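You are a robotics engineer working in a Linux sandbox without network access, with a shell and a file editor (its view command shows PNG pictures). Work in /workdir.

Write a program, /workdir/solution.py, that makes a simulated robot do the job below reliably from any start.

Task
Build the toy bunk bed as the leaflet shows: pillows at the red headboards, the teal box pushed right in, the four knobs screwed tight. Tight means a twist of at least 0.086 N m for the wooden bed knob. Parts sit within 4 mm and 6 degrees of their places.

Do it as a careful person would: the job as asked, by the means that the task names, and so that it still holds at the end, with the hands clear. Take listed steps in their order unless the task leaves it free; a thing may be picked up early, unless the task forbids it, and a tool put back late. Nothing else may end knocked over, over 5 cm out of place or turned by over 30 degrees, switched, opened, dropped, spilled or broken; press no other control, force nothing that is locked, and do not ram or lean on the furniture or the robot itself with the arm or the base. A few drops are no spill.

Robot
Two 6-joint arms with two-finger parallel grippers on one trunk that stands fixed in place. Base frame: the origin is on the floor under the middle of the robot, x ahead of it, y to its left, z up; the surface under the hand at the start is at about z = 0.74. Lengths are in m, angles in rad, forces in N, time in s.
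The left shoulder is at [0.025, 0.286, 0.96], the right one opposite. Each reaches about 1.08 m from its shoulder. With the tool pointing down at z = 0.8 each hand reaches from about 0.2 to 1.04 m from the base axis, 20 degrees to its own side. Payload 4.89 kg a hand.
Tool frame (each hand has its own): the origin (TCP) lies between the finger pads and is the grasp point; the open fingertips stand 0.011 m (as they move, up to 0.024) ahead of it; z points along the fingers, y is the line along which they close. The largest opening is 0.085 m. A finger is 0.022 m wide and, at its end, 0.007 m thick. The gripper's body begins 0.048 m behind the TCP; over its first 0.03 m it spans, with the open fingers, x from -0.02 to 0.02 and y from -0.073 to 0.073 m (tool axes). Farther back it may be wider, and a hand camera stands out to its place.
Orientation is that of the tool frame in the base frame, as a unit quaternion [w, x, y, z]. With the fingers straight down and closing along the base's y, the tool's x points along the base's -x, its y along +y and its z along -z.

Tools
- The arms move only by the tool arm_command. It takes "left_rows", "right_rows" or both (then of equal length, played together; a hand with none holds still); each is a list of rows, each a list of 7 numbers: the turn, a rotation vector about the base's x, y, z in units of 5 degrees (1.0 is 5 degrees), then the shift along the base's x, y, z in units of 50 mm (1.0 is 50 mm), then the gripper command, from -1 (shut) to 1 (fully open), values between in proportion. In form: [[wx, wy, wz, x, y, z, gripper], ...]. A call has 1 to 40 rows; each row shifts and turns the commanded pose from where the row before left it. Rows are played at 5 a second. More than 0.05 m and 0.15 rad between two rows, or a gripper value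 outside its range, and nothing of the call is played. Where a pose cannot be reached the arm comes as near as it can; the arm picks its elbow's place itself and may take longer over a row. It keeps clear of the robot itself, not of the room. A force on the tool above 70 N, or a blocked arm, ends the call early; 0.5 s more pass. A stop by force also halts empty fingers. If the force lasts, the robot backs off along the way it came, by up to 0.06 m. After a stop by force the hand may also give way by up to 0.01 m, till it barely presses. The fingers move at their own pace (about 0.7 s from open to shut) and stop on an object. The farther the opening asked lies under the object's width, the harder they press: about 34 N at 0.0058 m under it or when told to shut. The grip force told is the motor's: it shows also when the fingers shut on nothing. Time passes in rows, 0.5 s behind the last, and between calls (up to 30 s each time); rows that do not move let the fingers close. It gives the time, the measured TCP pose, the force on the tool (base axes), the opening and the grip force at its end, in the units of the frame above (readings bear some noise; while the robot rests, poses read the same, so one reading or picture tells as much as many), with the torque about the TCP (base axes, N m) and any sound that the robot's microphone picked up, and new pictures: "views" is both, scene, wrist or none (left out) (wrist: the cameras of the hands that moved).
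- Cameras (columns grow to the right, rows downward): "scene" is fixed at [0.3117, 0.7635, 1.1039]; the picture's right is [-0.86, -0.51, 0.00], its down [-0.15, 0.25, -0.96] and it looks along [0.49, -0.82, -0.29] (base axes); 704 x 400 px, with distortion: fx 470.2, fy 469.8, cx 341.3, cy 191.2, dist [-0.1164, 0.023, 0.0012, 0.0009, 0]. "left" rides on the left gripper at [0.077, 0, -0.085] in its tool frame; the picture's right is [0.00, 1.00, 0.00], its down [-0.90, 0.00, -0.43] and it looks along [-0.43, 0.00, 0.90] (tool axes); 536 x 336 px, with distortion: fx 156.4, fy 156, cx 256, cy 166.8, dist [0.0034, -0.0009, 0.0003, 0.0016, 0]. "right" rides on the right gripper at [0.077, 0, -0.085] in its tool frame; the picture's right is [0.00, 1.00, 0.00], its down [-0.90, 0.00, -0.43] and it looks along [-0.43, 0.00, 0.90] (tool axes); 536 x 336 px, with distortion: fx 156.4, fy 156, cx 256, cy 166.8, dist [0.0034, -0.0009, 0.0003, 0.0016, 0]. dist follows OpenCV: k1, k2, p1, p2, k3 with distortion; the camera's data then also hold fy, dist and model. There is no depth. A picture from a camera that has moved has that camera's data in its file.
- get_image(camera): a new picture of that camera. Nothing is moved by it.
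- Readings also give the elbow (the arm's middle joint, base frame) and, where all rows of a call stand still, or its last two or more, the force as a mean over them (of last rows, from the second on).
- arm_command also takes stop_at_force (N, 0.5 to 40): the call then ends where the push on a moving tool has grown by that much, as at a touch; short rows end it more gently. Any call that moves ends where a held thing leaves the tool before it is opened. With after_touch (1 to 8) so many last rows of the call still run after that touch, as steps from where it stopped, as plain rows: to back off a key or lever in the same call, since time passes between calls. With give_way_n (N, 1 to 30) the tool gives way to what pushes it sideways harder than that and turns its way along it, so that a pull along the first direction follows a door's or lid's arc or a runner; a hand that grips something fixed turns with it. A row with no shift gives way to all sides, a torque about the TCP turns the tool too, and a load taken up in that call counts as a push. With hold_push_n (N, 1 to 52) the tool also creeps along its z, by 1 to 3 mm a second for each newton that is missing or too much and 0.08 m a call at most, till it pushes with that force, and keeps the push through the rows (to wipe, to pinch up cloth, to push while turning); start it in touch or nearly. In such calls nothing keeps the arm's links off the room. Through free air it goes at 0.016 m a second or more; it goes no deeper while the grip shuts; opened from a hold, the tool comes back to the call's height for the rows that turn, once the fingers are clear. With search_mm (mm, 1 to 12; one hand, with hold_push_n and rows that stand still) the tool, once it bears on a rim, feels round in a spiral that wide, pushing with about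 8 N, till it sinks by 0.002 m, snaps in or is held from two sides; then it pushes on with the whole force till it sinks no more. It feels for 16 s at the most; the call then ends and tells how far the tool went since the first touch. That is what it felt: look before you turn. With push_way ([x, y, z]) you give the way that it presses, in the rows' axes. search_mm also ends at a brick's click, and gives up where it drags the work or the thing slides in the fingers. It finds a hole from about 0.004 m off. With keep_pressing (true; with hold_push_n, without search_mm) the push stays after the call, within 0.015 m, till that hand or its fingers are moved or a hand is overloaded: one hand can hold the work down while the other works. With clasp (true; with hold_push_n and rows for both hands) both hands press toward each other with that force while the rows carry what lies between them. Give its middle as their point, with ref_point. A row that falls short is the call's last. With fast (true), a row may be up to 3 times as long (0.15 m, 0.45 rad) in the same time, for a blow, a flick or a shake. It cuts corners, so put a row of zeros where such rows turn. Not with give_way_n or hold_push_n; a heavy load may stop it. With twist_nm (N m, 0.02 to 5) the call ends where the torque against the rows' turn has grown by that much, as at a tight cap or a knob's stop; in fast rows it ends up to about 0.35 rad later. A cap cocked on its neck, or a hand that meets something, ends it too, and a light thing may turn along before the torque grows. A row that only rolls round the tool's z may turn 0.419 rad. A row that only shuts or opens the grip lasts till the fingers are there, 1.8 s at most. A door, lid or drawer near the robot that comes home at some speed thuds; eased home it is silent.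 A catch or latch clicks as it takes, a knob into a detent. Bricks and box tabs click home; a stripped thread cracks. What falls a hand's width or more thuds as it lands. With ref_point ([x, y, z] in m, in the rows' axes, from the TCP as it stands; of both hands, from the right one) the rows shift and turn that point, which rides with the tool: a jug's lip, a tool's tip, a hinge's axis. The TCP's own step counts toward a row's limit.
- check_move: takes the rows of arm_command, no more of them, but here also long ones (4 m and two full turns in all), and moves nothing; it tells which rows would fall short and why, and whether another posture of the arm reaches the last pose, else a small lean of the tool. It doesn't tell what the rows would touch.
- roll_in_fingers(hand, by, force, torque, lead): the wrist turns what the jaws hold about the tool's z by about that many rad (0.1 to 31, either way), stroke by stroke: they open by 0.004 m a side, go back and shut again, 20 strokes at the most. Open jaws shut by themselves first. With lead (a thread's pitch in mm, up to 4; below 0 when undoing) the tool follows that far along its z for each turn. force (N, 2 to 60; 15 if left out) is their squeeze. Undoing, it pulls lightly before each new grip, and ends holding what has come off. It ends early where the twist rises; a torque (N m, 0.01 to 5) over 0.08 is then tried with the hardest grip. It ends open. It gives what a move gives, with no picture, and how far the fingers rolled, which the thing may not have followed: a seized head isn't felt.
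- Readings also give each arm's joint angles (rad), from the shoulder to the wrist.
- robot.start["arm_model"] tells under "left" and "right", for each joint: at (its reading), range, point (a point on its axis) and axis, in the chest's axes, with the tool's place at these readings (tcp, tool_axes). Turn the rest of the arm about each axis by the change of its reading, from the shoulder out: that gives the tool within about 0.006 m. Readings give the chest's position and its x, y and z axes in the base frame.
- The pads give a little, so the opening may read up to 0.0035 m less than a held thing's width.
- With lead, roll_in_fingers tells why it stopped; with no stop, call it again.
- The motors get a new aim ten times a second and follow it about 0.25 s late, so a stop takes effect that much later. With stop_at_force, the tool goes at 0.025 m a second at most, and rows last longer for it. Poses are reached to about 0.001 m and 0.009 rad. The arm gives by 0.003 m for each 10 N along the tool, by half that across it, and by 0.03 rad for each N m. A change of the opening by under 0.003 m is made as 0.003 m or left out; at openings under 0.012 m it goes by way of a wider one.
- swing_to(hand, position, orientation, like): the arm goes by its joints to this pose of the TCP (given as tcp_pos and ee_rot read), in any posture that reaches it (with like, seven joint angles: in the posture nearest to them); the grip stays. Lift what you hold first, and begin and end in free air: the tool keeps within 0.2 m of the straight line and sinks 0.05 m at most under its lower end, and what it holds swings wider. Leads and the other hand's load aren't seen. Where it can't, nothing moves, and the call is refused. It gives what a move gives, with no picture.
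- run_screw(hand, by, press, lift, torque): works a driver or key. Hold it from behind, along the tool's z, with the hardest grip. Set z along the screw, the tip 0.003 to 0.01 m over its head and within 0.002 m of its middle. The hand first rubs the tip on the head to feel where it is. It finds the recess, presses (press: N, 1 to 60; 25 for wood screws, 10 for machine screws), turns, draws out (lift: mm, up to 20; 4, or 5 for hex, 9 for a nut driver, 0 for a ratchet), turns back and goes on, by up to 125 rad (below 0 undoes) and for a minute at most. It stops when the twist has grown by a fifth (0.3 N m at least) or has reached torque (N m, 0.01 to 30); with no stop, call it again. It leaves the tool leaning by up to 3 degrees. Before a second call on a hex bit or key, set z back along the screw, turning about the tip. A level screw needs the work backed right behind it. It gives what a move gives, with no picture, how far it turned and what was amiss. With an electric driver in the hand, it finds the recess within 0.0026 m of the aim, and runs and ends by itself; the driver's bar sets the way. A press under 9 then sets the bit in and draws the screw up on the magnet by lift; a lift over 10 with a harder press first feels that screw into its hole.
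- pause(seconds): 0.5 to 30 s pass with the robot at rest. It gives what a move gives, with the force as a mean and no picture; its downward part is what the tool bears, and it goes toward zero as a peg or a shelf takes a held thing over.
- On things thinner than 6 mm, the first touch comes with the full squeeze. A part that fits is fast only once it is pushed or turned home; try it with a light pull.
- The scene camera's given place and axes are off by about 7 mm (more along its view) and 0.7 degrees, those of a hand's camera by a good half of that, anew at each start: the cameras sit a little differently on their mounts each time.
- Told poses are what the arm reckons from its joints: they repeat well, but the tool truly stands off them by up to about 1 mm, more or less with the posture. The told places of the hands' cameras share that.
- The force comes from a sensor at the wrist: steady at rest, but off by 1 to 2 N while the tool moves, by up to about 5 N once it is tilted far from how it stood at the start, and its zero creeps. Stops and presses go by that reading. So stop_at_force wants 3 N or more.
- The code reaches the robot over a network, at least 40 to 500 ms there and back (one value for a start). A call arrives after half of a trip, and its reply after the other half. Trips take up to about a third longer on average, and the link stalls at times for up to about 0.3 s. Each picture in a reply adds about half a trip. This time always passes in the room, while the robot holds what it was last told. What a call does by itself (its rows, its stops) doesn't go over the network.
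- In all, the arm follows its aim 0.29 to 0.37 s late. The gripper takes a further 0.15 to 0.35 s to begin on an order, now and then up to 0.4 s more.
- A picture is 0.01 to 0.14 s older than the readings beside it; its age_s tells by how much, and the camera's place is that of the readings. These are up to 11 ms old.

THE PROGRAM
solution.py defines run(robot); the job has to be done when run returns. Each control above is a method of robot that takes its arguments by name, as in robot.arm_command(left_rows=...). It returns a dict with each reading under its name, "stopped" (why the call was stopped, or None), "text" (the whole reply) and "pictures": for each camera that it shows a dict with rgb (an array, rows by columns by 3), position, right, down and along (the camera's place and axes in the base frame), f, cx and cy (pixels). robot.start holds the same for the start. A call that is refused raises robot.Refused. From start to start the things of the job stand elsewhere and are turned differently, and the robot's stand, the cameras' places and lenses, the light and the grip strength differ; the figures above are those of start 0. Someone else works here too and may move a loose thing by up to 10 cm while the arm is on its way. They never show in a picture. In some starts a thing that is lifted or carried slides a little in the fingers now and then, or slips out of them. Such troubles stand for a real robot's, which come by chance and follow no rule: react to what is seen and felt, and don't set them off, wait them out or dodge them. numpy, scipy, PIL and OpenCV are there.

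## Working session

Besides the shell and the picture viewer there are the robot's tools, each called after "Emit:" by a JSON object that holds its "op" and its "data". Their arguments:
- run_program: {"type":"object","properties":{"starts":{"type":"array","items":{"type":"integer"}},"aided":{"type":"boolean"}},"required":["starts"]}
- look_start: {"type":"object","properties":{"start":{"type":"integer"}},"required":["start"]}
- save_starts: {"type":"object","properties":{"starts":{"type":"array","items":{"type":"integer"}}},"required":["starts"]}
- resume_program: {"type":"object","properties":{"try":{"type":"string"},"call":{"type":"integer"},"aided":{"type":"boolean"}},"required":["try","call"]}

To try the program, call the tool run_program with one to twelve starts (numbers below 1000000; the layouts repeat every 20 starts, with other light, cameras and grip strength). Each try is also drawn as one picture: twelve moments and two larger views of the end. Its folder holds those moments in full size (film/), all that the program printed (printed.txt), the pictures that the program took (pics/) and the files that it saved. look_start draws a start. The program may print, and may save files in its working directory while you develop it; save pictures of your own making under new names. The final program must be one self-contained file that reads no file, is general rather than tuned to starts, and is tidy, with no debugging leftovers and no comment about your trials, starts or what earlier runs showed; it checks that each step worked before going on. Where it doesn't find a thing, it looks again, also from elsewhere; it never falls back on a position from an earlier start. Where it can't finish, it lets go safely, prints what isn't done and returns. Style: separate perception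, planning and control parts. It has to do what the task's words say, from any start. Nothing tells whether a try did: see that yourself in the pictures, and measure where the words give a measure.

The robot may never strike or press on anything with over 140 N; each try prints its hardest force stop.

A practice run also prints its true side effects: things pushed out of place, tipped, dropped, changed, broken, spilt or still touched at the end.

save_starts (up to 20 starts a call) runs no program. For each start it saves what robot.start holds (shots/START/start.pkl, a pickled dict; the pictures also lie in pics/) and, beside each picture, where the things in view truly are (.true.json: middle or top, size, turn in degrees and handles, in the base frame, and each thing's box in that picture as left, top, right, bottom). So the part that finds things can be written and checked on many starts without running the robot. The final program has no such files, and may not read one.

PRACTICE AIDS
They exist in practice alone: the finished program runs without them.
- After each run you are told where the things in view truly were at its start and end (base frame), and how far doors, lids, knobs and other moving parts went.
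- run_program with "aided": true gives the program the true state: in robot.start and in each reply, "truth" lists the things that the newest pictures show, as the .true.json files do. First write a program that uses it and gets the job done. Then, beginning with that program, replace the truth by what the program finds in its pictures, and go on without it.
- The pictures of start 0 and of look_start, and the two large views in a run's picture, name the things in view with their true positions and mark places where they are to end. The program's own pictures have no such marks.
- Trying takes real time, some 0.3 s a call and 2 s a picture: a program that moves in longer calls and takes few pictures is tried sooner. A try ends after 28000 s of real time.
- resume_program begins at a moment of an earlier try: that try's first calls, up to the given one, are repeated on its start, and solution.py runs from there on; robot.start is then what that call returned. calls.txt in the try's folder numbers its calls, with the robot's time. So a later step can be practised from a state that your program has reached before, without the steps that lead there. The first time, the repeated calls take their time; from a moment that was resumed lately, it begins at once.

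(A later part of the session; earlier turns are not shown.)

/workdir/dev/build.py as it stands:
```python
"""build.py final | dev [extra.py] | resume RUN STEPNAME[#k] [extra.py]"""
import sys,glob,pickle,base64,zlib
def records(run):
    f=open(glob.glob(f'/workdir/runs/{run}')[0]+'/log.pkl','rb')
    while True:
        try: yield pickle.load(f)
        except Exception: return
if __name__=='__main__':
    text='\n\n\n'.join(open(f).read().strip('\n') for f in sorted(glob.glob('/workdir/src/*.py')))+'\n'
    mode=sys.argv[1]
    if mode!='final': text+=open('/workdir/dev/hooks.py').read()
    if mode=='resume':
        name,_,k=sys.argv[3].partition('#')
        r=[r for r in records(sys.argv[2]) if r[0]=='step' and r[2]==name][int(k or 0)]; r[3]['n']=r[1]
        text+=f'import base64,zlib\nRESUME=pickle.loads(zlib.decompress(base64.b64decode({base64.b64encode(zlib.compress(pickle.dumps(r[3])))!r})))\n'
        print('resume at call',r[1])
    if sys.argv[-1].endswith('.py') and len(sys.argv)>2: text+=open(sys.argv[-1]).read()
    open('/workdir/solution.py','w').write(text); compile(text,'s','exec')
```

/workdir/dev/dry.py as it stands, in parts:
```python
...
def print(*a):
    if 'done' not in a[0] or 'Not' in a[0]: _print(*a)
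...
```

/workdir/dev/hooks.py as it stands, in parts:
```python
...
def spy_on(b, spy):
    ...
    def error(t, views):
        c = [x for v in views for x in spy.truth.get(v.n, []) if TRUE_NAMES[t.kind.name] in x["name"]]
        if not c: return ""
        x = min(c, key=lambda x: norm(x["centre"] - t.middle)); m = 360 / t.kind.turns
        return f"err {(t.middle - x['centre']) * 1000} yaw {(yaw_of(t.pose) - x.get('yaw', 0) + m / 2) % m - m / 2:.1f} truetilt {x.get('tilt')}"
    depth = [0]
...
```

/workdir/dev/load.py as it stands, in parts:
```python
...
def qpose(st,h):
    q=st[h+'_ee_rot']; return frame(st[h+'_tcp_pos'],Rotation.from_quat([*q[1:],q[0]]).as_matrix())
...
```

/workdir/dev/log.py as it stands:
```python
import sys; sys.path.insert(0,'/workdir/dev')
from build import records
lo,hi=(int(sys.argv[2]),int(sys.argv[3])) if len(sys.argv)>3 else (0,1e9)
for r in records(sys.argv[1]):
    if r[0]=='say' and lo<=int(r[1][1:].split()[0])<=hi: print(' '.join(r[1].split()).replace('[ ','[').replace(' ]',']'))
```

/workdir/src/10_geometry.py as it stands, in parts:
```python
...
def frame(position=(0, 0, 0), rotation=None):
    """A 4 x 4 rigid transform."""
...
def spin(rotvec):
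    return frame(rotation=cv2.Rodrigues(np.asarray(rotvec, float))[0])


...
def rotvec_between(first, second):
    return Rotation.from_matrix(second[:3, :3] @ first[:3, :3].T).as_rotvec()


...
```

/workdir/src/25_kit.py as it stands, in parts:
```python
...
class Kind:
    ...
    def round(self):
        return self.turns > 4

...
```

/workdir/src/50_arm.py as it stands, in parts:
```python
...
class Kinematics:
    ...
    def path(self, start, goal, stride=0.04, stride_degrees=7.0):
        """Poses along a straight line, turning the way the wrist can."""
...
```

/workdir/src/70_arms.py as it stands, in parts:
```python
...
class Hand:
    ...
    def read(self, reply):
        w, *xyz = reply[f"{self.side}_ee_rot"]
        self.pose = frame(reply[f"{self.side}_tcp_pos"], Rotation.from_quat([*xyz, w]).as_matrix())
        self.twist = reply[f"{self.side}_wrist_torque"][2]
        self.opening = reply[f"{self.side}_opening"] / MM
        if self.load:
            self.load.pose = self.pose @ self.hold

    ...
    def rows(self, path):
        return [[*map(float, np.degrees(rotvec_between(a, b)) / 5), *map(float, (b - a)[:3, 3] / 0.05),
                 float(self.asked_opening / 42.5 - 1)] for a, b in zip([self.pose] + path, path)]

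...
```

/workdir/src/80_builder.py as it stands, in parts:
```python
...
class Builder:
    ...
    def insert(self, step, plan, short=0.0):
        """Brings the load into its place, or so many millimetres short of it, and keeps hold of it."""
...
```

View /workdir/runs/020_start30/film.png

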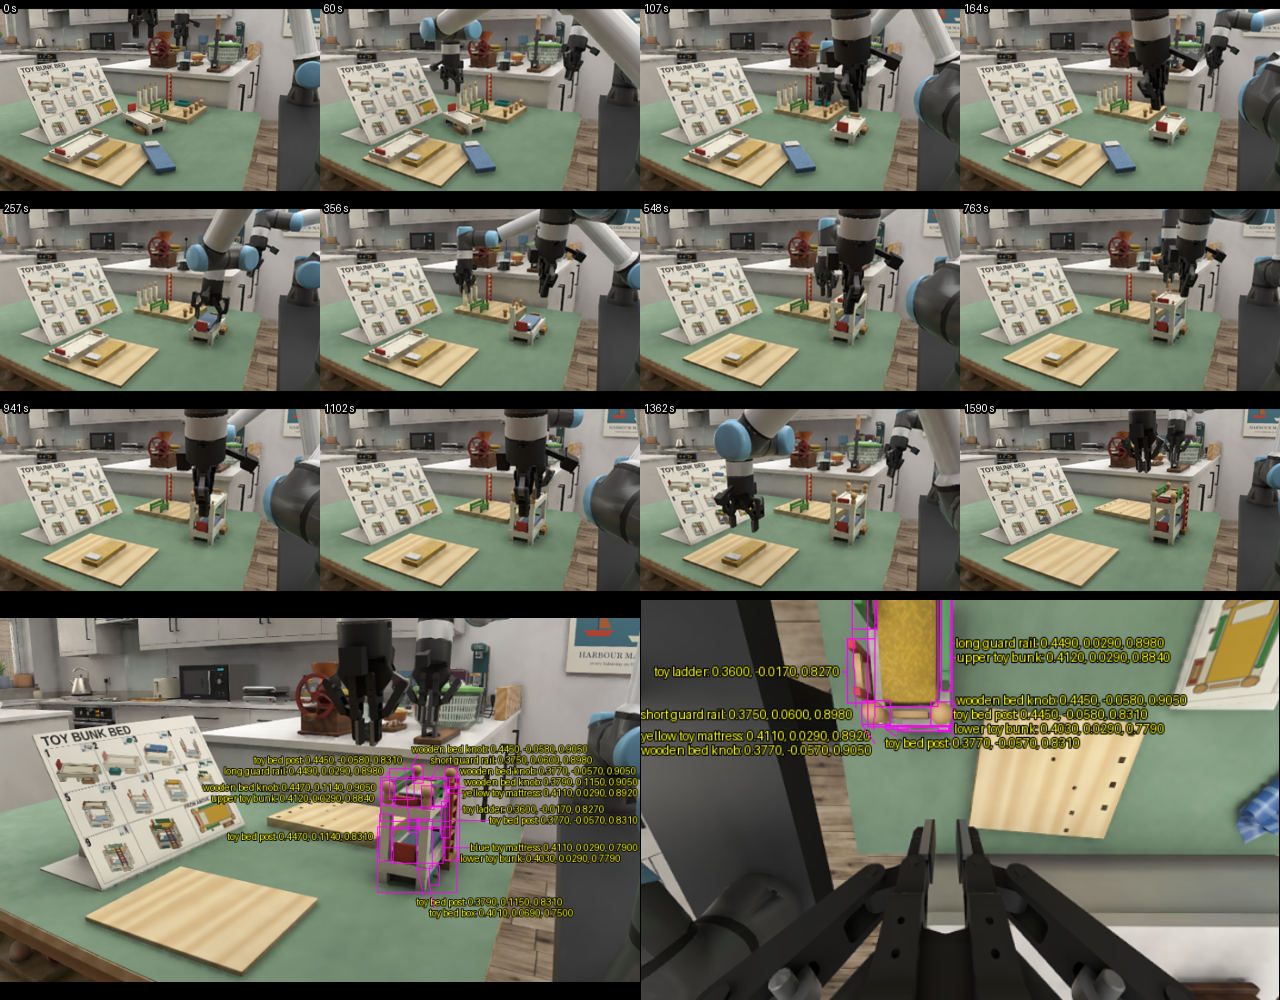

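```bash
cd /workdir && for s in 30 31 32 33; do python3 dev/log.py 020_start$s | grep STEP | awk '{printf "%s/%s ",substr($1,2),$2}' | sed 's/s\]//g'; echo; ls -l --time-style=+%H:%M runs/020_start$s/log.pkl runs/020_start$s/pics/000_left.png runs/020_start$s/film.png | awk '{printf "%s ", $6}'; echo; done; python3 dev/log.py 020_start31 | awk '/STEP back foot knob/{f=1} /TROUBLE/{print; exit} f' | cut -c1-140 | sed 's/ True//;s/truetilt/tt/;s/stopped in row//;s/(right hand)://;s/the torque grew by the amount asked/TQ/'
```

```text
19/26 39/88 72/157 102/222 126/280 153/331 178/382 214/439 241/491 266/534 351/723 449/927 541/1128 642/1342 667/1393 692/1442 717/1486 
00:00 08:15 00:00 
19/22 39/80 72/138 97/177 122/223 147/265 172/306 199/349 224/385 328/569 424/756 468/838 484/866 500/895 516/926 532/954 
00:00 07:57 00:00 
19/24 39/86 72/151 97/199 123/247 149/295 174/337 199/383 224/421 431/736 752/1185 1003/1552 1281/1949 1306/1994 1333/2042 1357/2080 
00:00 08:50 00:00 
19/24 39/77 72/141 97/184 122/230 147/274 171/314 196/359 221/398 328/593 411/774 505/956 591/1138 616/1183 642/1228 666/1263 
00:00 08:09 00:00 
[328 569s] STEP back foot knob
[328 569s] PICK knob right at [7.9 -0. -0. 22.4] to [22.4 -0.1 -0.3 6.6] tool [0. 0. 43.8] open 36
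[329 578s] > r 33 [479.7 -301.4 960.8] F [0. 0.2 0.2] T 0.02 o 31.5
[330 581s] > l 14 [479.5 188.9 960.4] F [-0.8 -0.1 0.4] T 0.02 o 16.4
[331 585s] > r 17 [663.3 -200.4 876.4] F [0.4 0. 0.7] T 0.01 o 31.5
[332 586s] > r 1 [663.2 -200.5 876.4] F [0.2 -0.3 0.7] T 0.0 o 35.7
[333 586s] locate knob like 0.68 moved [0.6 0.2] tilt 0.2 err [-0.5 0.5 0.4] yaw 12.3 tt 0 0.0s
[334 590s] > r 15 5 [663.2 -201.3 806.7] F [0.2 -0.4 0.8] T 0.01 o 35.7
[335 590s] locate knob like 0.77 moved [0.5 0.1] tilt 0.1 err [-0.2 0.9 0.4] yaw 12.1 tt 0 0.0s
[336 592s] > r 2 5 [663.2 -201.4 806.8] F [-0.2 -0.5 0.8] T 0.02 o 35.7
[337 593s] > r 1 [663.2 -201.4 806.8] F [0.3 -0.3 0.6] T 0.01 o 21.2
[338 594s] > r 1 [663.2 -201.4 806.8] F [0. -0.3 0.8] T 0.02 o 21.2
[339 596s] > r 5 20 [662.8 -201.6 822.] F [0.4 -0.7 -0.1] T -0.02 o 21.2
[340 601s] > r 23 [594.9 -55.9 970.9] F [0.6 -0.2 0.1] T 0.01 o 21.2
[342 601s] locate lower bunk like 0.62 moved [0.9 0.1] tilt 0.4 err [-0.2 0.3 0.3] yaw 0.2 tt 0 0.2s
[342 601s] follow_load knob like 0.69 moved [0.6 0.5] tilt 0.9 err [-0.6 0.1 0.1] yaw 11.9 tt 1 0.1s
[343 604s] > r 6 5 [594.9 -55.6 946.5] F [0.1 0. 0.9] T 0.02 o 21.2
[345 604s] locate lower bunk like 0.63 moved [0.2 0.] tilt 0.3 err [-0.1 0.4 0.2] yaw 0.3 tt 0 0.2s
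[345 604s] follow_load knob like 0.73 moved [0.2 0.1] tilt 0.1 err [0. 0.3 -0.5] yaw 11.9 tt 0 0.1s
[346 605s] > r 2 5 [594.3 -57.1 944.7] F [0.2 0.1 0.5] T 0.01 o 21.2
[347 607s] > r 5 4 [594.8 -55.9 937.4] F [0.6 -0.2 0.] T 0.01 o 21.2
[349 607s] locate lower bunk like 0.60 moved [0.1 0.1] tilt 0.4 err [-0.4 0.5 0.3] yaw 0.3 tt 0 0.2s
[349 607s] follow_load knob like 0.72 moved [0.1 0.6] tilt 1.1 err [-0.9 -0.2 -0.6] yaw 11.9 tt 0 0.1s
[350 619s] > r 36 0.045 [595.4 -57.1 936.8] F [0.1 0.3 -2.7] T 0.03 o 21.2
[351 621s] > r 1 [595.4 -57.1 936.9] F [0.3 -0.2 0.2] T 0.02 o 30.9
[352 624s] > r 15 [595. -57. 937.6] F [0.4 -0.1 0.2] T -0.01 o 30.9
[353 625s] > r 1 [594.7 -56.2 935.5] F [0.8 0.2 0.2] T 0.0 o 30.9
[354 627s] > r 1 [594.6 -56.2 935.5] F [0.8 0. 0.3] T 0.0 o 21.6
[355 628s] > r 1 [594.6 -56.2 935.5] F [0.7 0.3 0.] T 0.01 o 21.6
[356 635s] > r 21 0.045 [594.8 -56.5 934.1] F [0.3 -0.2 3.5] T 0.02 o 21.6
[357 636s] > r 1 [594.8 -56.7 933.4] F [0.3 -0.3 0.4] T 0.0 o 30.9
[358 640s] > r 15 [594.7 -56.5 933.4] F [0.5 0.2 0.3] T 0.02 o 30.9
[359 641s] > r 1 [595.4 -55.7 934.3] F [-0.4 0. -0.1] T 0.0 o 30.9
[360 642s] > r 1 [595.4 -55.8 934.3] F [0.2 0.1 0.] T 0.0 o 21.6
[361 643s] > r 1 [595.4 -55.8 934.3] F [-0.1 0. 0.2] T 0.0 o 21.6
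[362 651s] > r 21 0.045 [595.2 -56. 933.2] F [0.7 -0.5 3.3] T 0.01 o 21.6
[363 653s] > r 1 [595.2 -56. 932.1] F [0.6 -0.2 0.4] T 0.01 o 31.3
[364 656s] > r 15 [595.2 -55.9 932.1] F [0.4 0. 0.2] T 0.01 o 31.3
[365 657s] > r 1 [595.2 -55.9 934.3] F [0.2 -0.1 0.2] T -0.01 o 31.3
[366 659s] > r 1 [595.2 -55.9 934.4] F [0.3 0.1 0.4] T 0.01 o 21.2
[367 660s] > r 1 [595.2 -55.9 934.4] F [0. 0.2 0.2] T 0.0 o 21.2
[368 666s] > r 21 0.045 [595. -56.3 933.2] F [0.5 -0.3 1.1] T 0.01 o 21.2  21  the torque grew by the amount aske
[369 667s] > r 2 [595. -56.3 933.2] F [-0.2 -0.5 0.5] T 0.01 o 21.2
[370 668s] > r 2 [595. -56.3 933.2] F [0. -0.1 0.] T 0.02 o 21.2
[371 669s] > r 2 [595. -56.3 933.2] F [0.5 -0.4 0.3] T 0.01 o 21.2
[372 670s] > r 2 [595.1 -56.4 933.2] F [0.3 -0.3 0.3] T 0.01 o 21.2
[373 672s] > r 2 [595.1 -56.4 933.2] F [0.6 0. 0.] T 0.02 o 21.2
[374 673s] > r 1 [595.1 -56.4 933.2] F [0.4 0. 0.3] T 0.0 o 30.9
[375 677s] > r 15 [595. -56.2 933.3] F [0.3 0.1 0.2] T 0.0 o 30.9
[376 678s] > r 1 [594.9 -56. 932.1] F [0.2 -0.1 0.7] T 0.01 o 30.9
[377 679s] > r 1 [594.8 -56. 932.1] F [0.1 0.2 0.7] T 0.02 o 21.6
[378 680s] > r 1 [594.8 -56. 932.1] F [0.1 0.2 0.7] T 0.01 o 21.6
[379 681s] > r 2 [594.8 -56. 932.1] F [0.2 0. 0.1] T 0.02 o 21.6
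[380 682s] > r 2 [594.8 -56. 932.1] F [0. 0.2 0.2] T 0.03 o 21.6
[381 684s] > r 2 [594.8 -56. 932.1] F [0.3 0. 0.3] T 0.02 o 21.6
[382 685s] > r 2 [594.9 -56. 932.1] F [0.2 0.1 0.] T 0.02 o 21.6
[383 691s] > r 20 0.045 [595. -56.4 931.1] F [0.5 0. 3.2] T 0.03 o 21.6
[384 692s] > r 1 [595. -56.3 929.9] F [-0.1 0.4 0.6] T 0.01 o 30.9
[385 696s] > r 15 [594.8 -56.1 929.9] F [0.2 -0.3 0.3] T 0.0 o 30.9
[386 697s] > r 1 [595.1 -56.1 931.8] F [0.6 0. -0.1] T -0.01 o 30.9
[387 698s] > r 1 [595.2 -56.1 931.7] F [0.4 0.3 -0.1] T 0.0 o 21.6
[388 699s] > r 1 [595.2 -56.1 931.7] F [0.3 -0.2 -0.1] T -0.01 o 21.6
[389 703s] > r 21 0.045 [595.9 -56.4 931.2] F [0.2 -0.2 0.7] T -0.01 o 21.6  11  the torque grew by the amount as
[390 704s] > r 2 [595.9 -56.4 931.2] F [0.3 -0.4 0.6] T 0.02 o 21.6
[391 706s] > r 2 [595.9 -56.4 931.2] F [0.4 -0.2 0.3] T 0.01 o 21.6
[392 707s] > r 2 [595.8 -56.4 931.2] F [0.5 -0.2 0.3] T 0.01 o 21.6
[393 708s] > r 2 [595.8 -56.5 931.1] F [0. -0.1 0.1] T 0.02 o 21.6
[394 709s] > r 2 [595.8 -56.5 931.1] F [0.3 0.2 0.1] T 0.02 o 21.6
[395 710s] > r 2 [595.8 -56.5 931.1] F [0.1 -0.2 0.3] T 0.01 o 21.6
[396 711s] > r 2 [595.8 -56.5 931.1] F [-0.1 0.2 0.6] T 0.01 o 21.6
[397 712s] > r 2 [595.8 -56.5 931.1] F [0.1 -0.3 0.1] T 0.02 o 21.6
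[398 714s] > r 2 [595.7 -56.5 931.1] F [0.3 0.2 0.2] T 0.02 o 21.6
[399 716s] > r 9 0.045 [595.7 -56.1 930.7] F [0. 0.1 0.4] T 0.01 o 21.6
[400 718s] > r 1 [595.7 -56.1 930.7] F [0. 0.2 0.6] T 0.01 o 31.3
[401 722s] > r 15 [595.7 -56. 930.8] F [0. -0.2 0.4] T 0.0 o 31.3
[402 723s] > r 1 [594.8 -56.8 929.7] F [0.7 -0.4 0.] T 0.0 o 31.3
[403 724s] > r 1 [595.4 -56.4 929.9] F [0.3 0.3 0.1] T 0.0 o 21.2
[404 725s] > r 1 [595.4 -56.4 929.9] F [0.4 0.1 0.2] T 0.0 o 21.2
[405 734s] > r 21 0.045 [595.3 -56.3 928.7] F [0.6 -1. 3.3] T 0.01 o 21.2
[406 736s] > r 1 [595.3 -56.1 927.7] F [0.4 -0.3 0.9] T 0.01 o 30.9
[407 739s] > r 15 [595.2 -56. 927.7] F [0.3 -0.2 0.] T 0.01 o 30.9
[408 740s] > r 1 [595. -56.1 929.1] F [0.1 0.2 0.] T 0.0 o 30.9
[409 742s] > r 1 [595.1 -56.1 929.1] F [0.3 -0.1 0.2] T 0.0 o 21.6
[410 742s] > r 1 [595.1 -56.1 929.1] F [0.4 0.1 0.] T 0.0 o 21.6
[411 744s] > r 21 0.045 [595. -56.2 929.] F [0.8 -0.5 0.] T -0.02 o 21.6  4  TQ
[412 745s] > r 2 [594.9 -56.3 929.] F [0.4 -0.5 0.1] T 0.04 o 21.6
[413 746s] > r 2 [594.9 -56.3 929.] F [0.5 -0.1 0.] T 0.07 o 21.6
[414 747s] > r 2 [594.9 -56.2 929.] F [0.6 0.1 0.2] T 0.11 o 21.6
[415 748s] > r 2 [595. -56.2 929.] F [0.4 -0.1 0.5] T 0.1 o 21.6
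[416 750s] > r 2 [595. -56.2 929.] F [1.1 0.1 0.2] T 0.13 o 21.6
[417 751s] > r 2 [595. -56.1 929.] F [0.5 0. 0.1] T 0.14 o 21.2
[418 752s] > r 2 [594.9 -56.1 929.] F [0.5 0.1 0.1] T 0.18 o 21.2
[419 753s] > r 1 [594.9 -56.1 928.9] F [0.2 -0.2 0.2] T 0.0 o 31.5
[420 756s] > r 11 10 [595. -56.2 974.4] F [0.6 0.4 -0.5] T -0.01 o 31.5
[422 756s] locate lower bunk like 0.61 moved [0.2 0.] tilt 0.3 err [0.8 0.3 0.2] yaw 0.3 tt 0 0.2s
[424 756s] locate lower bunk like 0.62 moved [0.1 0.] tilt 0.3 err [0.7 0.3 0.2] yaw 0.3 tt 0 0.2s
[424 756s] align knob None like 0.66 moved [0.7 0.4] tilt 0.4 err [-0.8 0.5 0.2] yaw 5.8 tt 0 0.1s
[424 756s] STEP front head knob
[424 756s] PICK knob right at [2.6 -0. 0. 27.1] to [38. -0. -0.2 -9.] tool [-0. 0. 43.8] open 36
[425 761s] > l 16 [415.9 360.9 960.5] F [-0.5 -1.6 -0.3] T 0.05 o 16.4
[426 766s] > r 20 [650.1 -260.1 876.8] F [0.9 -0.2 0.3] T 0.01 o 31.5
[427 767s] > r 1 [650. -260.1 876.9] F [0.6 -0.1 0.1] T 0.01 o 35.7
[428 767s] locate knob like 0.73 moved [0.5 0.1] tilt 0.1 err [-0.3 1.1 0.4] yaw 11.6 tt 0 0.0s
[429 771s] > r 16 5 [650. -260.3 805.9] F [0.3 0. 0.3] T 0.01 o 35.7
[430 771s] locate knob like 0.69 moved [0.2 0.2] tilt 0.2 err [-0.4 1.3 0.3] yaw 11.4 tt 0 0.0s
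[431 772s] > r 2 5 [650.9 -259.7 806.5] F [0.5 0.1 0.7] T 0.01 o 35.7
[432 774s] > r 1 [650.9 -259.6 807.3] F [0.6 0.5 2.] T -0.01 o 21.2
[433 775s] > r 1 [650.9 -259.6 807.3] F [1.1 0.3 1.7] T -0.01 o 21.2
[434 777s] > r 5 20 [650.8 -259.6 821.5] F [0.4 -0.2 0.] T -0.01 o 21.2
[435 783s] > r 27 [529.9 116.3 970.1] F [0.1 -0.8 0.3] T 0.0 o 21.2
[437 783s] locate lower bunk like 0.61 moved [0.4 0.1] tilt 0.3 err [0.2 -0. 0.3] yaw 0.4 tt 0 0.2s
[437 783s] follow_load knob like 0.45 moved [1.5 4.5] tilt 4.8 err [0.5 -0.7 0.2] yaw 12.8 tt 7 1.4s
[438 786s] > r 6 5 [530.2 115.9 945.9] F [0.4 -0.3 0.5] T 0.01 o 21.2
[440 786s] locate lower bunk like 0.60 moved [0.2 0.1] tilt 0.3 err [0. -0.3 0.5] yaw 0.3 tt 0 0.2s
[440 786s] follow_load knob like 0.41 moved [0.5 1.3] tilt 1.2 err [-0.7 -0.9 -0.1] yaw 14.0 tt 8 1.5s
[441 790s] > r 2 5 [530.4 116. 942.5] F [0.5 -0.1 0.9] T 0.02 o 21.2
[442 791s] > r 5 4 [530.9 115.3 939.7] F [0.3 0.2 1.1] T 0.01 o 21.2  5  FORCE
[443 792s] > r 3 8 [531.2 115.4 939.6] F [0.1 -0.4 6.7] T 0.02 o 21.2
[445 792s] locate lower bunk like 0.63 moved [0.3 0.1] tilt 0.3 err [-0.1 -0.1 0.5] yaw 0.2 tt 0 0.2s
[445 792s] follow_load knob like 0.40 moved [0.2 0.1] tilt 0.2 err [-0.2 -0.3 -0.5] yaw 14.0 tt 9 1.4s
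[446 799s] > r 38 0.045 [528.7 114.5 939.5] F [0.5 0. 1.9] T 0.01 o 20.8  15  TQ
[447 802s] > r 14 0.045 [529. 114.3 939.7] F [0.4 0.6 0.5] T -0.02 o 20.8
[448 804s] > r 1 [529. 114.2 939.6] F [0.6 0.5 0.3] T -0.03 o 31.5 heard: thud
[449 807s] > r 15 [529.1 114. 939.2] F [0.4 0. 0.1] T -0.02 o 31.5
[450 808s] > r 1 [529.3 116. 939.2] F [0.5 -0.4 0.2] T -0.01 o 31.5
[451 810s] > r 1 [529.4 116. 939.1] F [0.7 -0.4 0.1] T -0.01 o 0.0
[451 810s] TROUBLE the knob isn't on its dowelTraceback (most recent call last):
  File "/workdir/dev/log.py", line 5, in <module>
    if r[0]=='say' and lo<=int(r[1][1:].split()[0])<=hi: print(' '.join(r[1].split()).replace('[ ','[').replace(' ]',']'))
                                                         ~~~~~^^^^^^^^^^^^^^^^^^^^^^^^^^^^^^^^^^^^^^^^^^^^^^^^^^^^^^^^^^^^
BrokenPipeError: [Errno 32] Broken pipe
```

```bash
cd /workdir && sed -i '1i import signal; signal.signal(signal.SIGPIPE,signal.SIG_DFL)' dev/log.py && cat > dev/t4.py <<'EOF'
exec(open('/workdir/dev/load.py').read()); sys.path.insert(0,'/workdir/dev')
from build import records
np.set_printoptions(precision=1)
run=sys.argv[1]; lo,hi=int(sys.argv[2]),int(sys.argv[3])
C={}; t0=0
for r in records(run):
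    if r[0]!='call': continue
    _,n,k,st=r
    for h in('left','right'):
        if h+'_rows' not in k: continue
        M=qpose(st,h)
        if h in C:
            for w in k[h+'_rows']: C[h]=frame(C[h][:3,3]+np.array(w[3:6])*0.05,(spin(np.radians(np.array(w[:3])*5))@C[h])[:3,:3])
            if lo<=n<=hi and h=='right': print(n,h[0],len(k[h+'_rows']),f"{st['clock']-t0:.1f}s",[v for a,v in k.items() if 'rows' not in a],'d',np.sum(k[h+'_rows'],0)[3:6]*50,'e',(M-C[h])[:3,3]*1000,np.degrees(rotvec_between(C[h],M)),'STOP'*bool(st['stopped']),'REACH'*('reach' in st['text']))
        if h not in C or st['stopped'] or 'reach' in st['text']: C[h]=M
    t0=st['clock']
EOF
python3 dev/t4.py 020_start31 122 172 | sed 's/ \+/ /g;s/\[ /[/g'; python3 dev/t4.py 020_start31 340 362 | sed 's/ \+/ /g;s/\[ /[/g'
```

```text
123 r 18 4.8s [] d [-116.2 -416.3 44.2] e [-1.9 -0.1 -1.4] [0.1 -0.3 0. ] 
125 r 24 5.5s [] d [425.9 68.3 -38.1] e [-2. -0.5 -1.5] [0.2 0.4 -0.2] 
126 r 1 1.2s [] d [0. 0. 0.] e [-2. -0.5 -1.4] [0.2 0.4 -0.2] 
128 r 16 4.6s [5] d [-1. 1.3 -70.1] e [-2.4 -0.4 -1.7] [0.4 0.4 0.1] 
130 r 2 1.3s [5] d [1.2 0.4 0.2] e [-2.4 -0. -1.9] [0. 0. 0.2] 
131 r 1 1.3s [] d [0. 0. 0.] e [-2.4 -0. -1.9] [0. 0. 0.2] 
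132 r 1 0.9s [] d [0. 0. 0.] e [-2.4 -0. -1.9] [0. 0. 0.2] 
133 r 8 2.4s [20] d [0. 0. 32.5] e [-2.6 0.2 -2.1] [0. 0. 0.2] 
134 r 22 5.2s [] d [-311.6 174.1 37.3] e [-1.9 -0.6 -2. ] [0.3 -0.3 0.2] 
137 r 6 2.3s [5] d [0.5 0.2 -24.3] e [-2.2 -0.9 -2.3] [0. 0. 0.] 
140 r 2 1.6s [5] d [-0. 0.1 -0.8] e [-2.2 -1. -1.6] [-0.1 0. -0. ] 
141 r 9 2.5s [4] d [-0. 0.1 -22.8] e [-2. -1.2 -0.7] [0. -0.3 -0.2] 
144 r 1 1.7s [] d [0. 0. 0.] e [-2.1 -1.1 -1.6] [0. -0.3 -0.1] 
145 r 11 3.0s [10] d [0. 0. 45.] e [-2.2 -1.2 -1.7] [0. -0.3 -0.1] 
149 r 23 5.3s [] d [301.6 -222. 3.2] e [-1.2 -1.1 -2.2] [0.3 0.2 -0.3] 
150 r 1 1.2s [] d [0. 0. 0.] e [-1.2 -1.1 -2.2] [0.3 0.2 -0.3] 
152 r 15 4.4s [5] d [-2. 1.1 -69.7] e [-0.2 -0.6 -1.8] [0.2 -0.1 0. ] 
154 r 2 1.3s [5] d [-0.3 -0.7 -0.6] e [-0.1 -0. -2.4] [0.4 0.1 -0.1] 
155 r 1 1.4s [] d [0. 0. 0.] e [-0.8 -0.6 -2.3] [0.4 0.1 -0.1] 
156 r 1 0.9s [] d [0. 0. 0.] e [-0.8 -0.6 -2.3] [0.4 -0.1 -0.1] 
157 r 8 2.3s [20] d [0. 0. 32.5] e [-0.7 -0.5 -2. ] [0.4 0.1 -0.1] 
158 r 28 6.4s [] d [-367.6 394.2 37.1] e [-0.7 -0.9 -2.4] [0.3 -0.2 -0.1] 
161 r 6 2.4s [5] d [-0.2 -0.3 -24.4] e [-0.7 -0.9 -2.7] [0.1 -0.3 -0.1] 
164 r 2 1.6s [5] d [0.1 0.4 -3.3] e [-0.8 -1.4 -2.7] [0. -0.5 -0.3] 
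165 r 9 1.4s [4] d [0. 0.5 -22. ] e [-1.2 -1.4 15.7] [0. -0.7 -0.4] STOP 
166 r 8 2.3s [8] d [0.4 -0. -18.3] e [0.5 -0.2 1.8] [0. -0. 0.4] 
169 r 1 2.5s [] d [0. 0. 0.] e [0.7 -0.4 -0.5] [0.4 0.3 0.4] 
170 r 11 3.0s [10] d [0. 0. 45.] e [0.7 -0.3 0. ] [0.5 0.3 0.4] 
340 r 23 5.4s [] d [-68.5 145.2 148.9] e [0.8 0.4 1. ] [-0.1 0. 1.8] 
343 r 6 2.5s [5] d [0.1 -0.6 -23.8] e [0.7 1.3 0.4] [-0.1 0.2 1.8] 
346 r 2 1.6s [5] d [-0.1 -0.8 -2.4] e [0.2 0.6 1. ] [0.1 0.4 1.8] 
347 r 5 1.8s [4] d [0.5 0.7 -7.1] e [0.2 1.1 0.9] [-0.2 0.2 1.8] 
350 r 36 12.5s [0.045] d [-0.1 -1. -1. ] e [0.8 0.9 1.3] [-0.2 -0.1 2. ] 
351 r 1 1.3s [] d [0. 0. 0.] e [0.8 0.9 1.4] [-0.2 -0.1 2. ] 
352 r 15 3.8s [] d [0. 0. 0.] e [0.4 1. 2.1] [0. 0. 1.8] 
353 r 1 0.9s [] d [0. 0.9 -1.9] e [0.1 0.9 1.9] [-0.1 0. 2. ] 
354 r 1 1.4s [] d [0. 0. 0.] e [0. 0.9 1.9] [-0.1 0. 2. ] 
355 r 1 0.9s [] d [0. 0. 0.] e [0. 0.9 1.9] [-0.1 0. 2. ] 
356 r 21 6.9s [0.045] d [0. -0. -1.1] e [0.2 0.6 1.6] [-0.1 -0.1 1.5] 
357 r 1 1.4s [] d [0. 0. 0.] e [0.2 0.4 0.9] [-0. -0.2 1.9] 
358 r 15 3.7s [] d [0. 0. 0.] e [0.1 0.6 0.9] [0.2 0. 1.6] 
359 r 1 1.0s [] d [0.3 0.4 1.2] e [0.5 1. 0.6] [-0.3 -0.1 1.8] 
360 r 1 1.3s [] d [0. 0. 0.] e [0.5 0.9 0.6] [-0.3 -0.1 1.8] 
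361 r 1 1.0s [] d [0. 0. 0.] e [0.5 0.9 0.6] [-0.3 -0.1 1.8] 
362 r 21 8.1s [0.045] d [0. -0. -1.1] e [0.3 0.7 0.5] [-0.1 -0. 1.5] 
```

```bash
cd /workdir && cat > dev/tw.py <<'EOF'
exec(open('/workdir/dev/load.py').read()); sys.path.insert(0,'/workdir/dev')
from build import records
for run in sys.argv[1:]:
  on=False; prev={}
  for r in records(run):
    if r[0]=='step':
        if on: print(run[-7:],round(tot),' '.join(out)[-int(os.environ.get('W',260)):])
        on='knob' in r[2]; out=[]; tot=0
    if r[0]!='call': continue
    _,n,k,st=r; h='right' if 'right_rows' in k else 'left'; R=np.array(k[h+'_rows']); j=np.degrees(st[h+'_joint angles'][-1])
    if on and R[0,6]==-1 and R[:,2].sum()<-0.5 and abs(R[:,3:6].sum(0)).max()<0.1:
        d=abs(j-prev[h]); tot+=d; T=round(st[h+'_wrist_torque'][2]*100)
        out.append(f"({d:.0f}{'!'*bool(st['stopped'])}){T}" if len(R)>2 or d>5.5 else str(T))
    prev[h]=j
EOF
python3 dev/tw.py 020_start30 020_start31 020_start32 020_start33
```

```text
start30 2185 (292)3 (310)2 (310)2 (310)2 (310)2 (310)2 (31!)-1 2 2 1 3 2 4 4 3 2 (243)3 (11!)-2 6 8 12 12 15 16
start30 2188 (273)1 (311)2 (310)1 (310)2 (223!)0 2 3 1 2 3 3 2 3 2 (52)3 (301!)0 3 2 3 2 2 3 1 4 3 (286)3 (16!)1 2 5 9 8 12 13 13 17 20
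start30 2183 (286)1 (28!)-1 2 3 2 2 3 2 2 3 2 (247)4 (310)3 (311)4 (310)3 (311)2 (289!)-1 3 3 3 3 3 4 6 7 7 6 9 12 14 17
start30 2189 (301)4 (310)3 (240!)-1 2 3 3 3 2 3 3 2 3 (34)3 (232!)0 4 1 2 2 5 3 4 3 3 (41)2 (310)3 (310)2 (291!)-1 2 4 6 5 7 5 7 10 13 13 18 14
start31 2192 (300)1 (205!)0 2 1 2 3 3 1 1 2 1 (71)1 (310)1 (310)1 (310)1 (100!)0 1 1 1 0 1 2 2 1 1 (174)0 (261!)2 1 1 -1 2 2 1 1 2 1 (25!)-5 8 8 9 12 16 16
start31 2191 (281)3 (311)2 (310)1 (292!)1 1 2 1 1 2 2 3 2 2 (294)3 (144!)-1 2 1 1 2 2 1 1 2 2 (130)1 (310)1 (20!)-2 4 7 11 10 13 14 18
start31 299 (101!)1 (198)-2
start31 0 
start31 0 
start31 0 
start31 0 
start32 2185 4 3 4 4 5 4 5 3 2 5 3 4 7 5 2 5 5 5 4 5 3 4 3 (122)6 5 5 3 4 6 4 5 6 5 4 5 5 6 5 5 4 4 4 (224!)4 4 5 5 6 3 6 5 4 4 5 4 3 6 5 6 5 5 5 6 6 5 3 6 4 6 8 5 5 5 (210)5 4 6 5 5 5 4 5 3 4 5 5 4 6 5 4 5 6 5 5 4 4 6 6 4 4 3 (171!)5 4 6 4 5 4 4 6 6 5 9 8 8 10 10 13 15 17
start32 2181 6 5 6 6 7 5 (9!)3 5 6 7 6 7 5 8 4 6 5 5 4 6 6 4 5 6 6 7 4 6 6 4 5 7 4 7 4 5 (74)5 8 6 5 6 7 6 5 5 7 5 5 5 6 7 4 5 5 4 5 6 8 6 6 6 7 7 6 7 5 (198)5 6 4 4 6 7 5 4 4 5 6 7 5 5 5 4 5 5 5 5 6 5 6 6 6 4 6 5 5 5 (110!)3 3 4 5 3 7 7 3 6 5 4 4 7 8 8 7 8 9 8 11 12 15 18
start32 2186  8 8 8 8 8 6 8 9 8 7 7 8 8 8 5 6 7 (198)7 6 8 7 8 9 7 7 7 7 7 8 9 7 6 7 7 8 6 7 9 7 6 5 8 8 7 8 6 6 (184!)5 7 7 8 6 7 7 9 8 8 7 7 9 7 8 8 8 7 8 6 8 8 7 8 7 4 7 8 7 9 (206)8 7 7 8 9 7 6 7 7 7 8 9 7 8 7 9 6 8 7 8 8 7 6 7 7 7 7 7 6 8 (192!)3 10 8 10 9 11 12 15 14
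start32 2176 8 8 8 8 6 9 9 7 8 5 8 6 9 6 7 6 8 8 7 9 (194)8 8 7 8 7 9 9 8 8 7 8 8 10 7 7 7 8 9 8 7 8 11 8 8 5 9 9 9 7 9 (195)10 7 8 10 8 8 8 9 6 9 8 7 9 9 7 8 10 9 9 8 7 8 9 7 7 9 8 9 7 7 (194)7 10 8 7 7 7 8 8 8 8 7 9 9 7 6 8 8 7 7 8 6 7 8 4 6 5 6 8 7 11 (199)7 12 13 16 19
start33 2193 (298)2 (310)2 (51!)-1 1 0 1 0 1 1 1 0 1 (222)1 (170!)-2 0 0 1 1 1 0 0 2 0 (104)0 (136!)-1 -1 2 1 1 1 0 2 1 1 (138)0 (310)1 (310!)-2 5 4 6 7 10 12 13 16 19
start33 2199 (279)2 (310)1 (310)1 (310)0 (310)1 (310)0 (310)3 (8!)-5 0 4 3 4 6 4 6 7 8 11 12 16 16
start33 2188 (294)1 (310)1 (310)0 (267!)-1 0 0 1 1 0 0 -1 1 1 (310)1 (310)0 (252!)-1 0 0 0 1 0 2 1 1 0 (35!)-4 1 3 6 8 11 14 15
start33 2194 (276)-1 (310)1 (310)0 (270!)-1 1 0 1 0 0 1 1 1 -2 (310)1 (311)0 (310)0 (34!)-5 5 8 10 10 13 14 15
```

```bash
cd /workdir && python3 dev/log.py 020_start31 451 570 | egrep 'knob|TROUBLE|PICK|reach|clear' | grep -v 'strayed' | cut -c1-220 | awk '!/like 0.7.*tilt 0\.[0-9] /' | head -24; cat > dev/t4.py <<'EOF'
exec(open('/workdir/dev/load.py').read()); sys.path.insert(0,'/workdir/dev')
from build import records
R={run:[r for r in records(run) if r[0]=='call'] for run in sys.argv[1:]}
print([k for k in R[sys.argv[1]][20][3] if 'right' in k])
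for al in(1,0.8,0.6,0.4,0.2):
  E=[]
  for run in R:
    C={}
    for _,n,k,st in R[run]:
      for h in('left','right'):
        if h+'_rows' not in k: continue
        M=qpose(st,h); rows=np.array(k[h+'_rows'])
        if h not in C or st['stopped'] or 'reach' in st['text']: C[h]=M; continue
        for w in rows: C[h]=frame(C[h][:3,3]+w[3:6]*0.05,(spin(np.radians(w[:3]*5))@C[h])[:3,:3])
        e=np.r_[(M-C[h])[:3,3],rotvec_between(C[h],M)]
        if 'stop_at_force' in k: E.append(e)
        if abs(rows[:,:6]).sum()>0.02 or al==1: C[h]=frame(C[h][:3,3]+al*e[:3],(spin(al*e[3:])@C[h])[:3,:3])
  print(al,np.std(E,0)*[1000,1000,1000,57,57,57])
EOF
python3 dev/t4.py 020_start30 020_start31 020_start33
```

```text
[451 810s] TROUBLE the knob isn't on its dowel
[468 838s] locate knob True like 0.57 moved [1.2 0.3] tilt 0.3 err [-0.6 0.2 0.4] yaw 11.0 truetilt 0 0.0s
[468 838s] locate knob True like 0.39 moved [202.4 83.1] tilt 83.0 err [-0.7 0.6 -1.4] yaw 6.0 truetilt 84 2.1s
[468 838s] STEP front head knob
[468 838s] TROUBLE no hand can take the knob as it lies
[484 866s] locate knob True like 0.62 moved [0.6 0.] tilt 0.3 err [-1. -0.2 0.4] yaw 11.1 truetilt 0 0.1s
[484 866s] locate knob True like 0.36 moved [0.9 0.9] tilt 83.1 err [0. -0. -1.3] yaw 6.8 truetilt 84 2.1s
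[484 866s] STEP front head knob
[484 866s] TROUBLE no hand can take the knob as it lies
[500 895s] locate knob True like 0.62 moved [0.2 0.1] tilt 0.4 err [-0.8 -0.1 0.5] yaw 11.1 truetilt 0 0.0s
[500 895s] locate knob True like 0.36 moved [0.2 0.4] tilt 83.1 err [-0.1 0.2 -1.3] yaw 7.4 truetilt 84 2.6s
[500 895s] STEP front head knob
[500 895s] TROUBLE no hand can take the knob as it lies
[516 926s] locate knob True like 0.63 moved [0.3 0.1] tilt 0.4 err [-1.1 -0.1 0.5] yaw 11.1 truetilt 0 0.0s
[516 926s] locate knob True like 0.40 moved [0.3 0.5] tilt 83.2 err [-0.2 -0.1 -1.2] yaw 8.1 truetilt 84 2.4s
[516 926s] STEP front head knob
[516 926s] TROUBLE no hand can take the knob as it lies
[532 954s] locate knob True like 0.58 moved [0.3 0.1] tilt 0.4 err [-1.3 -0.3 0.5] yaw 11.2 truetilt 0 0.0s
[532 954s] locate knob True like 0.37 moved [0.2 0.5] tilt 83.3 err [-0.1 -0.1 -1.1] yaw 7.7 truetilt 84 2.4s
[532 954s] STEP front head knob
[532 954s] PICK knob right at [33.4 -2.4 9.6 29.3] to [44.7 -9.3 3.4 -27.2] tool [-18.4 0.3 28.3] open 28
[536 974s] locate knob True like 0.59 moved [0.8 0.] tilt 83.3 err [-0.9 -0. -1.1] yaw 7.8 truetilt 84 0.0s
[538 978s] locate knob True like 0.57 moved [0.6 0.8] tilt 83.9 err [-0.8 0.6 -1.1] yaw 11.1 truetilt 84 0.3s
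[543 987s] > r 20 [510.3 186.5 940.6] F [0.4 -1.1 0.4] T 0.01 o 21.6 right hand out of reach, approached as far as the arm can: row 13 (row 13: the arm would meet the other arm; short by 0.009 m and 0.035 rad)
['right_tcp_pos', 'right_ee_rot', 'right_force', 'right_wrist_torque', 'right_opening', 'right_grasp_force', 'right_joint angles', 'right_elbow']
1 [0.37  0.376 0.504 0.154 0.161 0.156]
0.8 [0.371 0.379 0.502 0.17  0.159 0.164]
0.6 [0.39  0.393 0.485 0.165 0.152 0.159]
0.4 [0.448 0.44  0.484 0.162 0.149 0.156]
0.2 [0.574 0.574 0.532 0.166 0.154 0.159]
```

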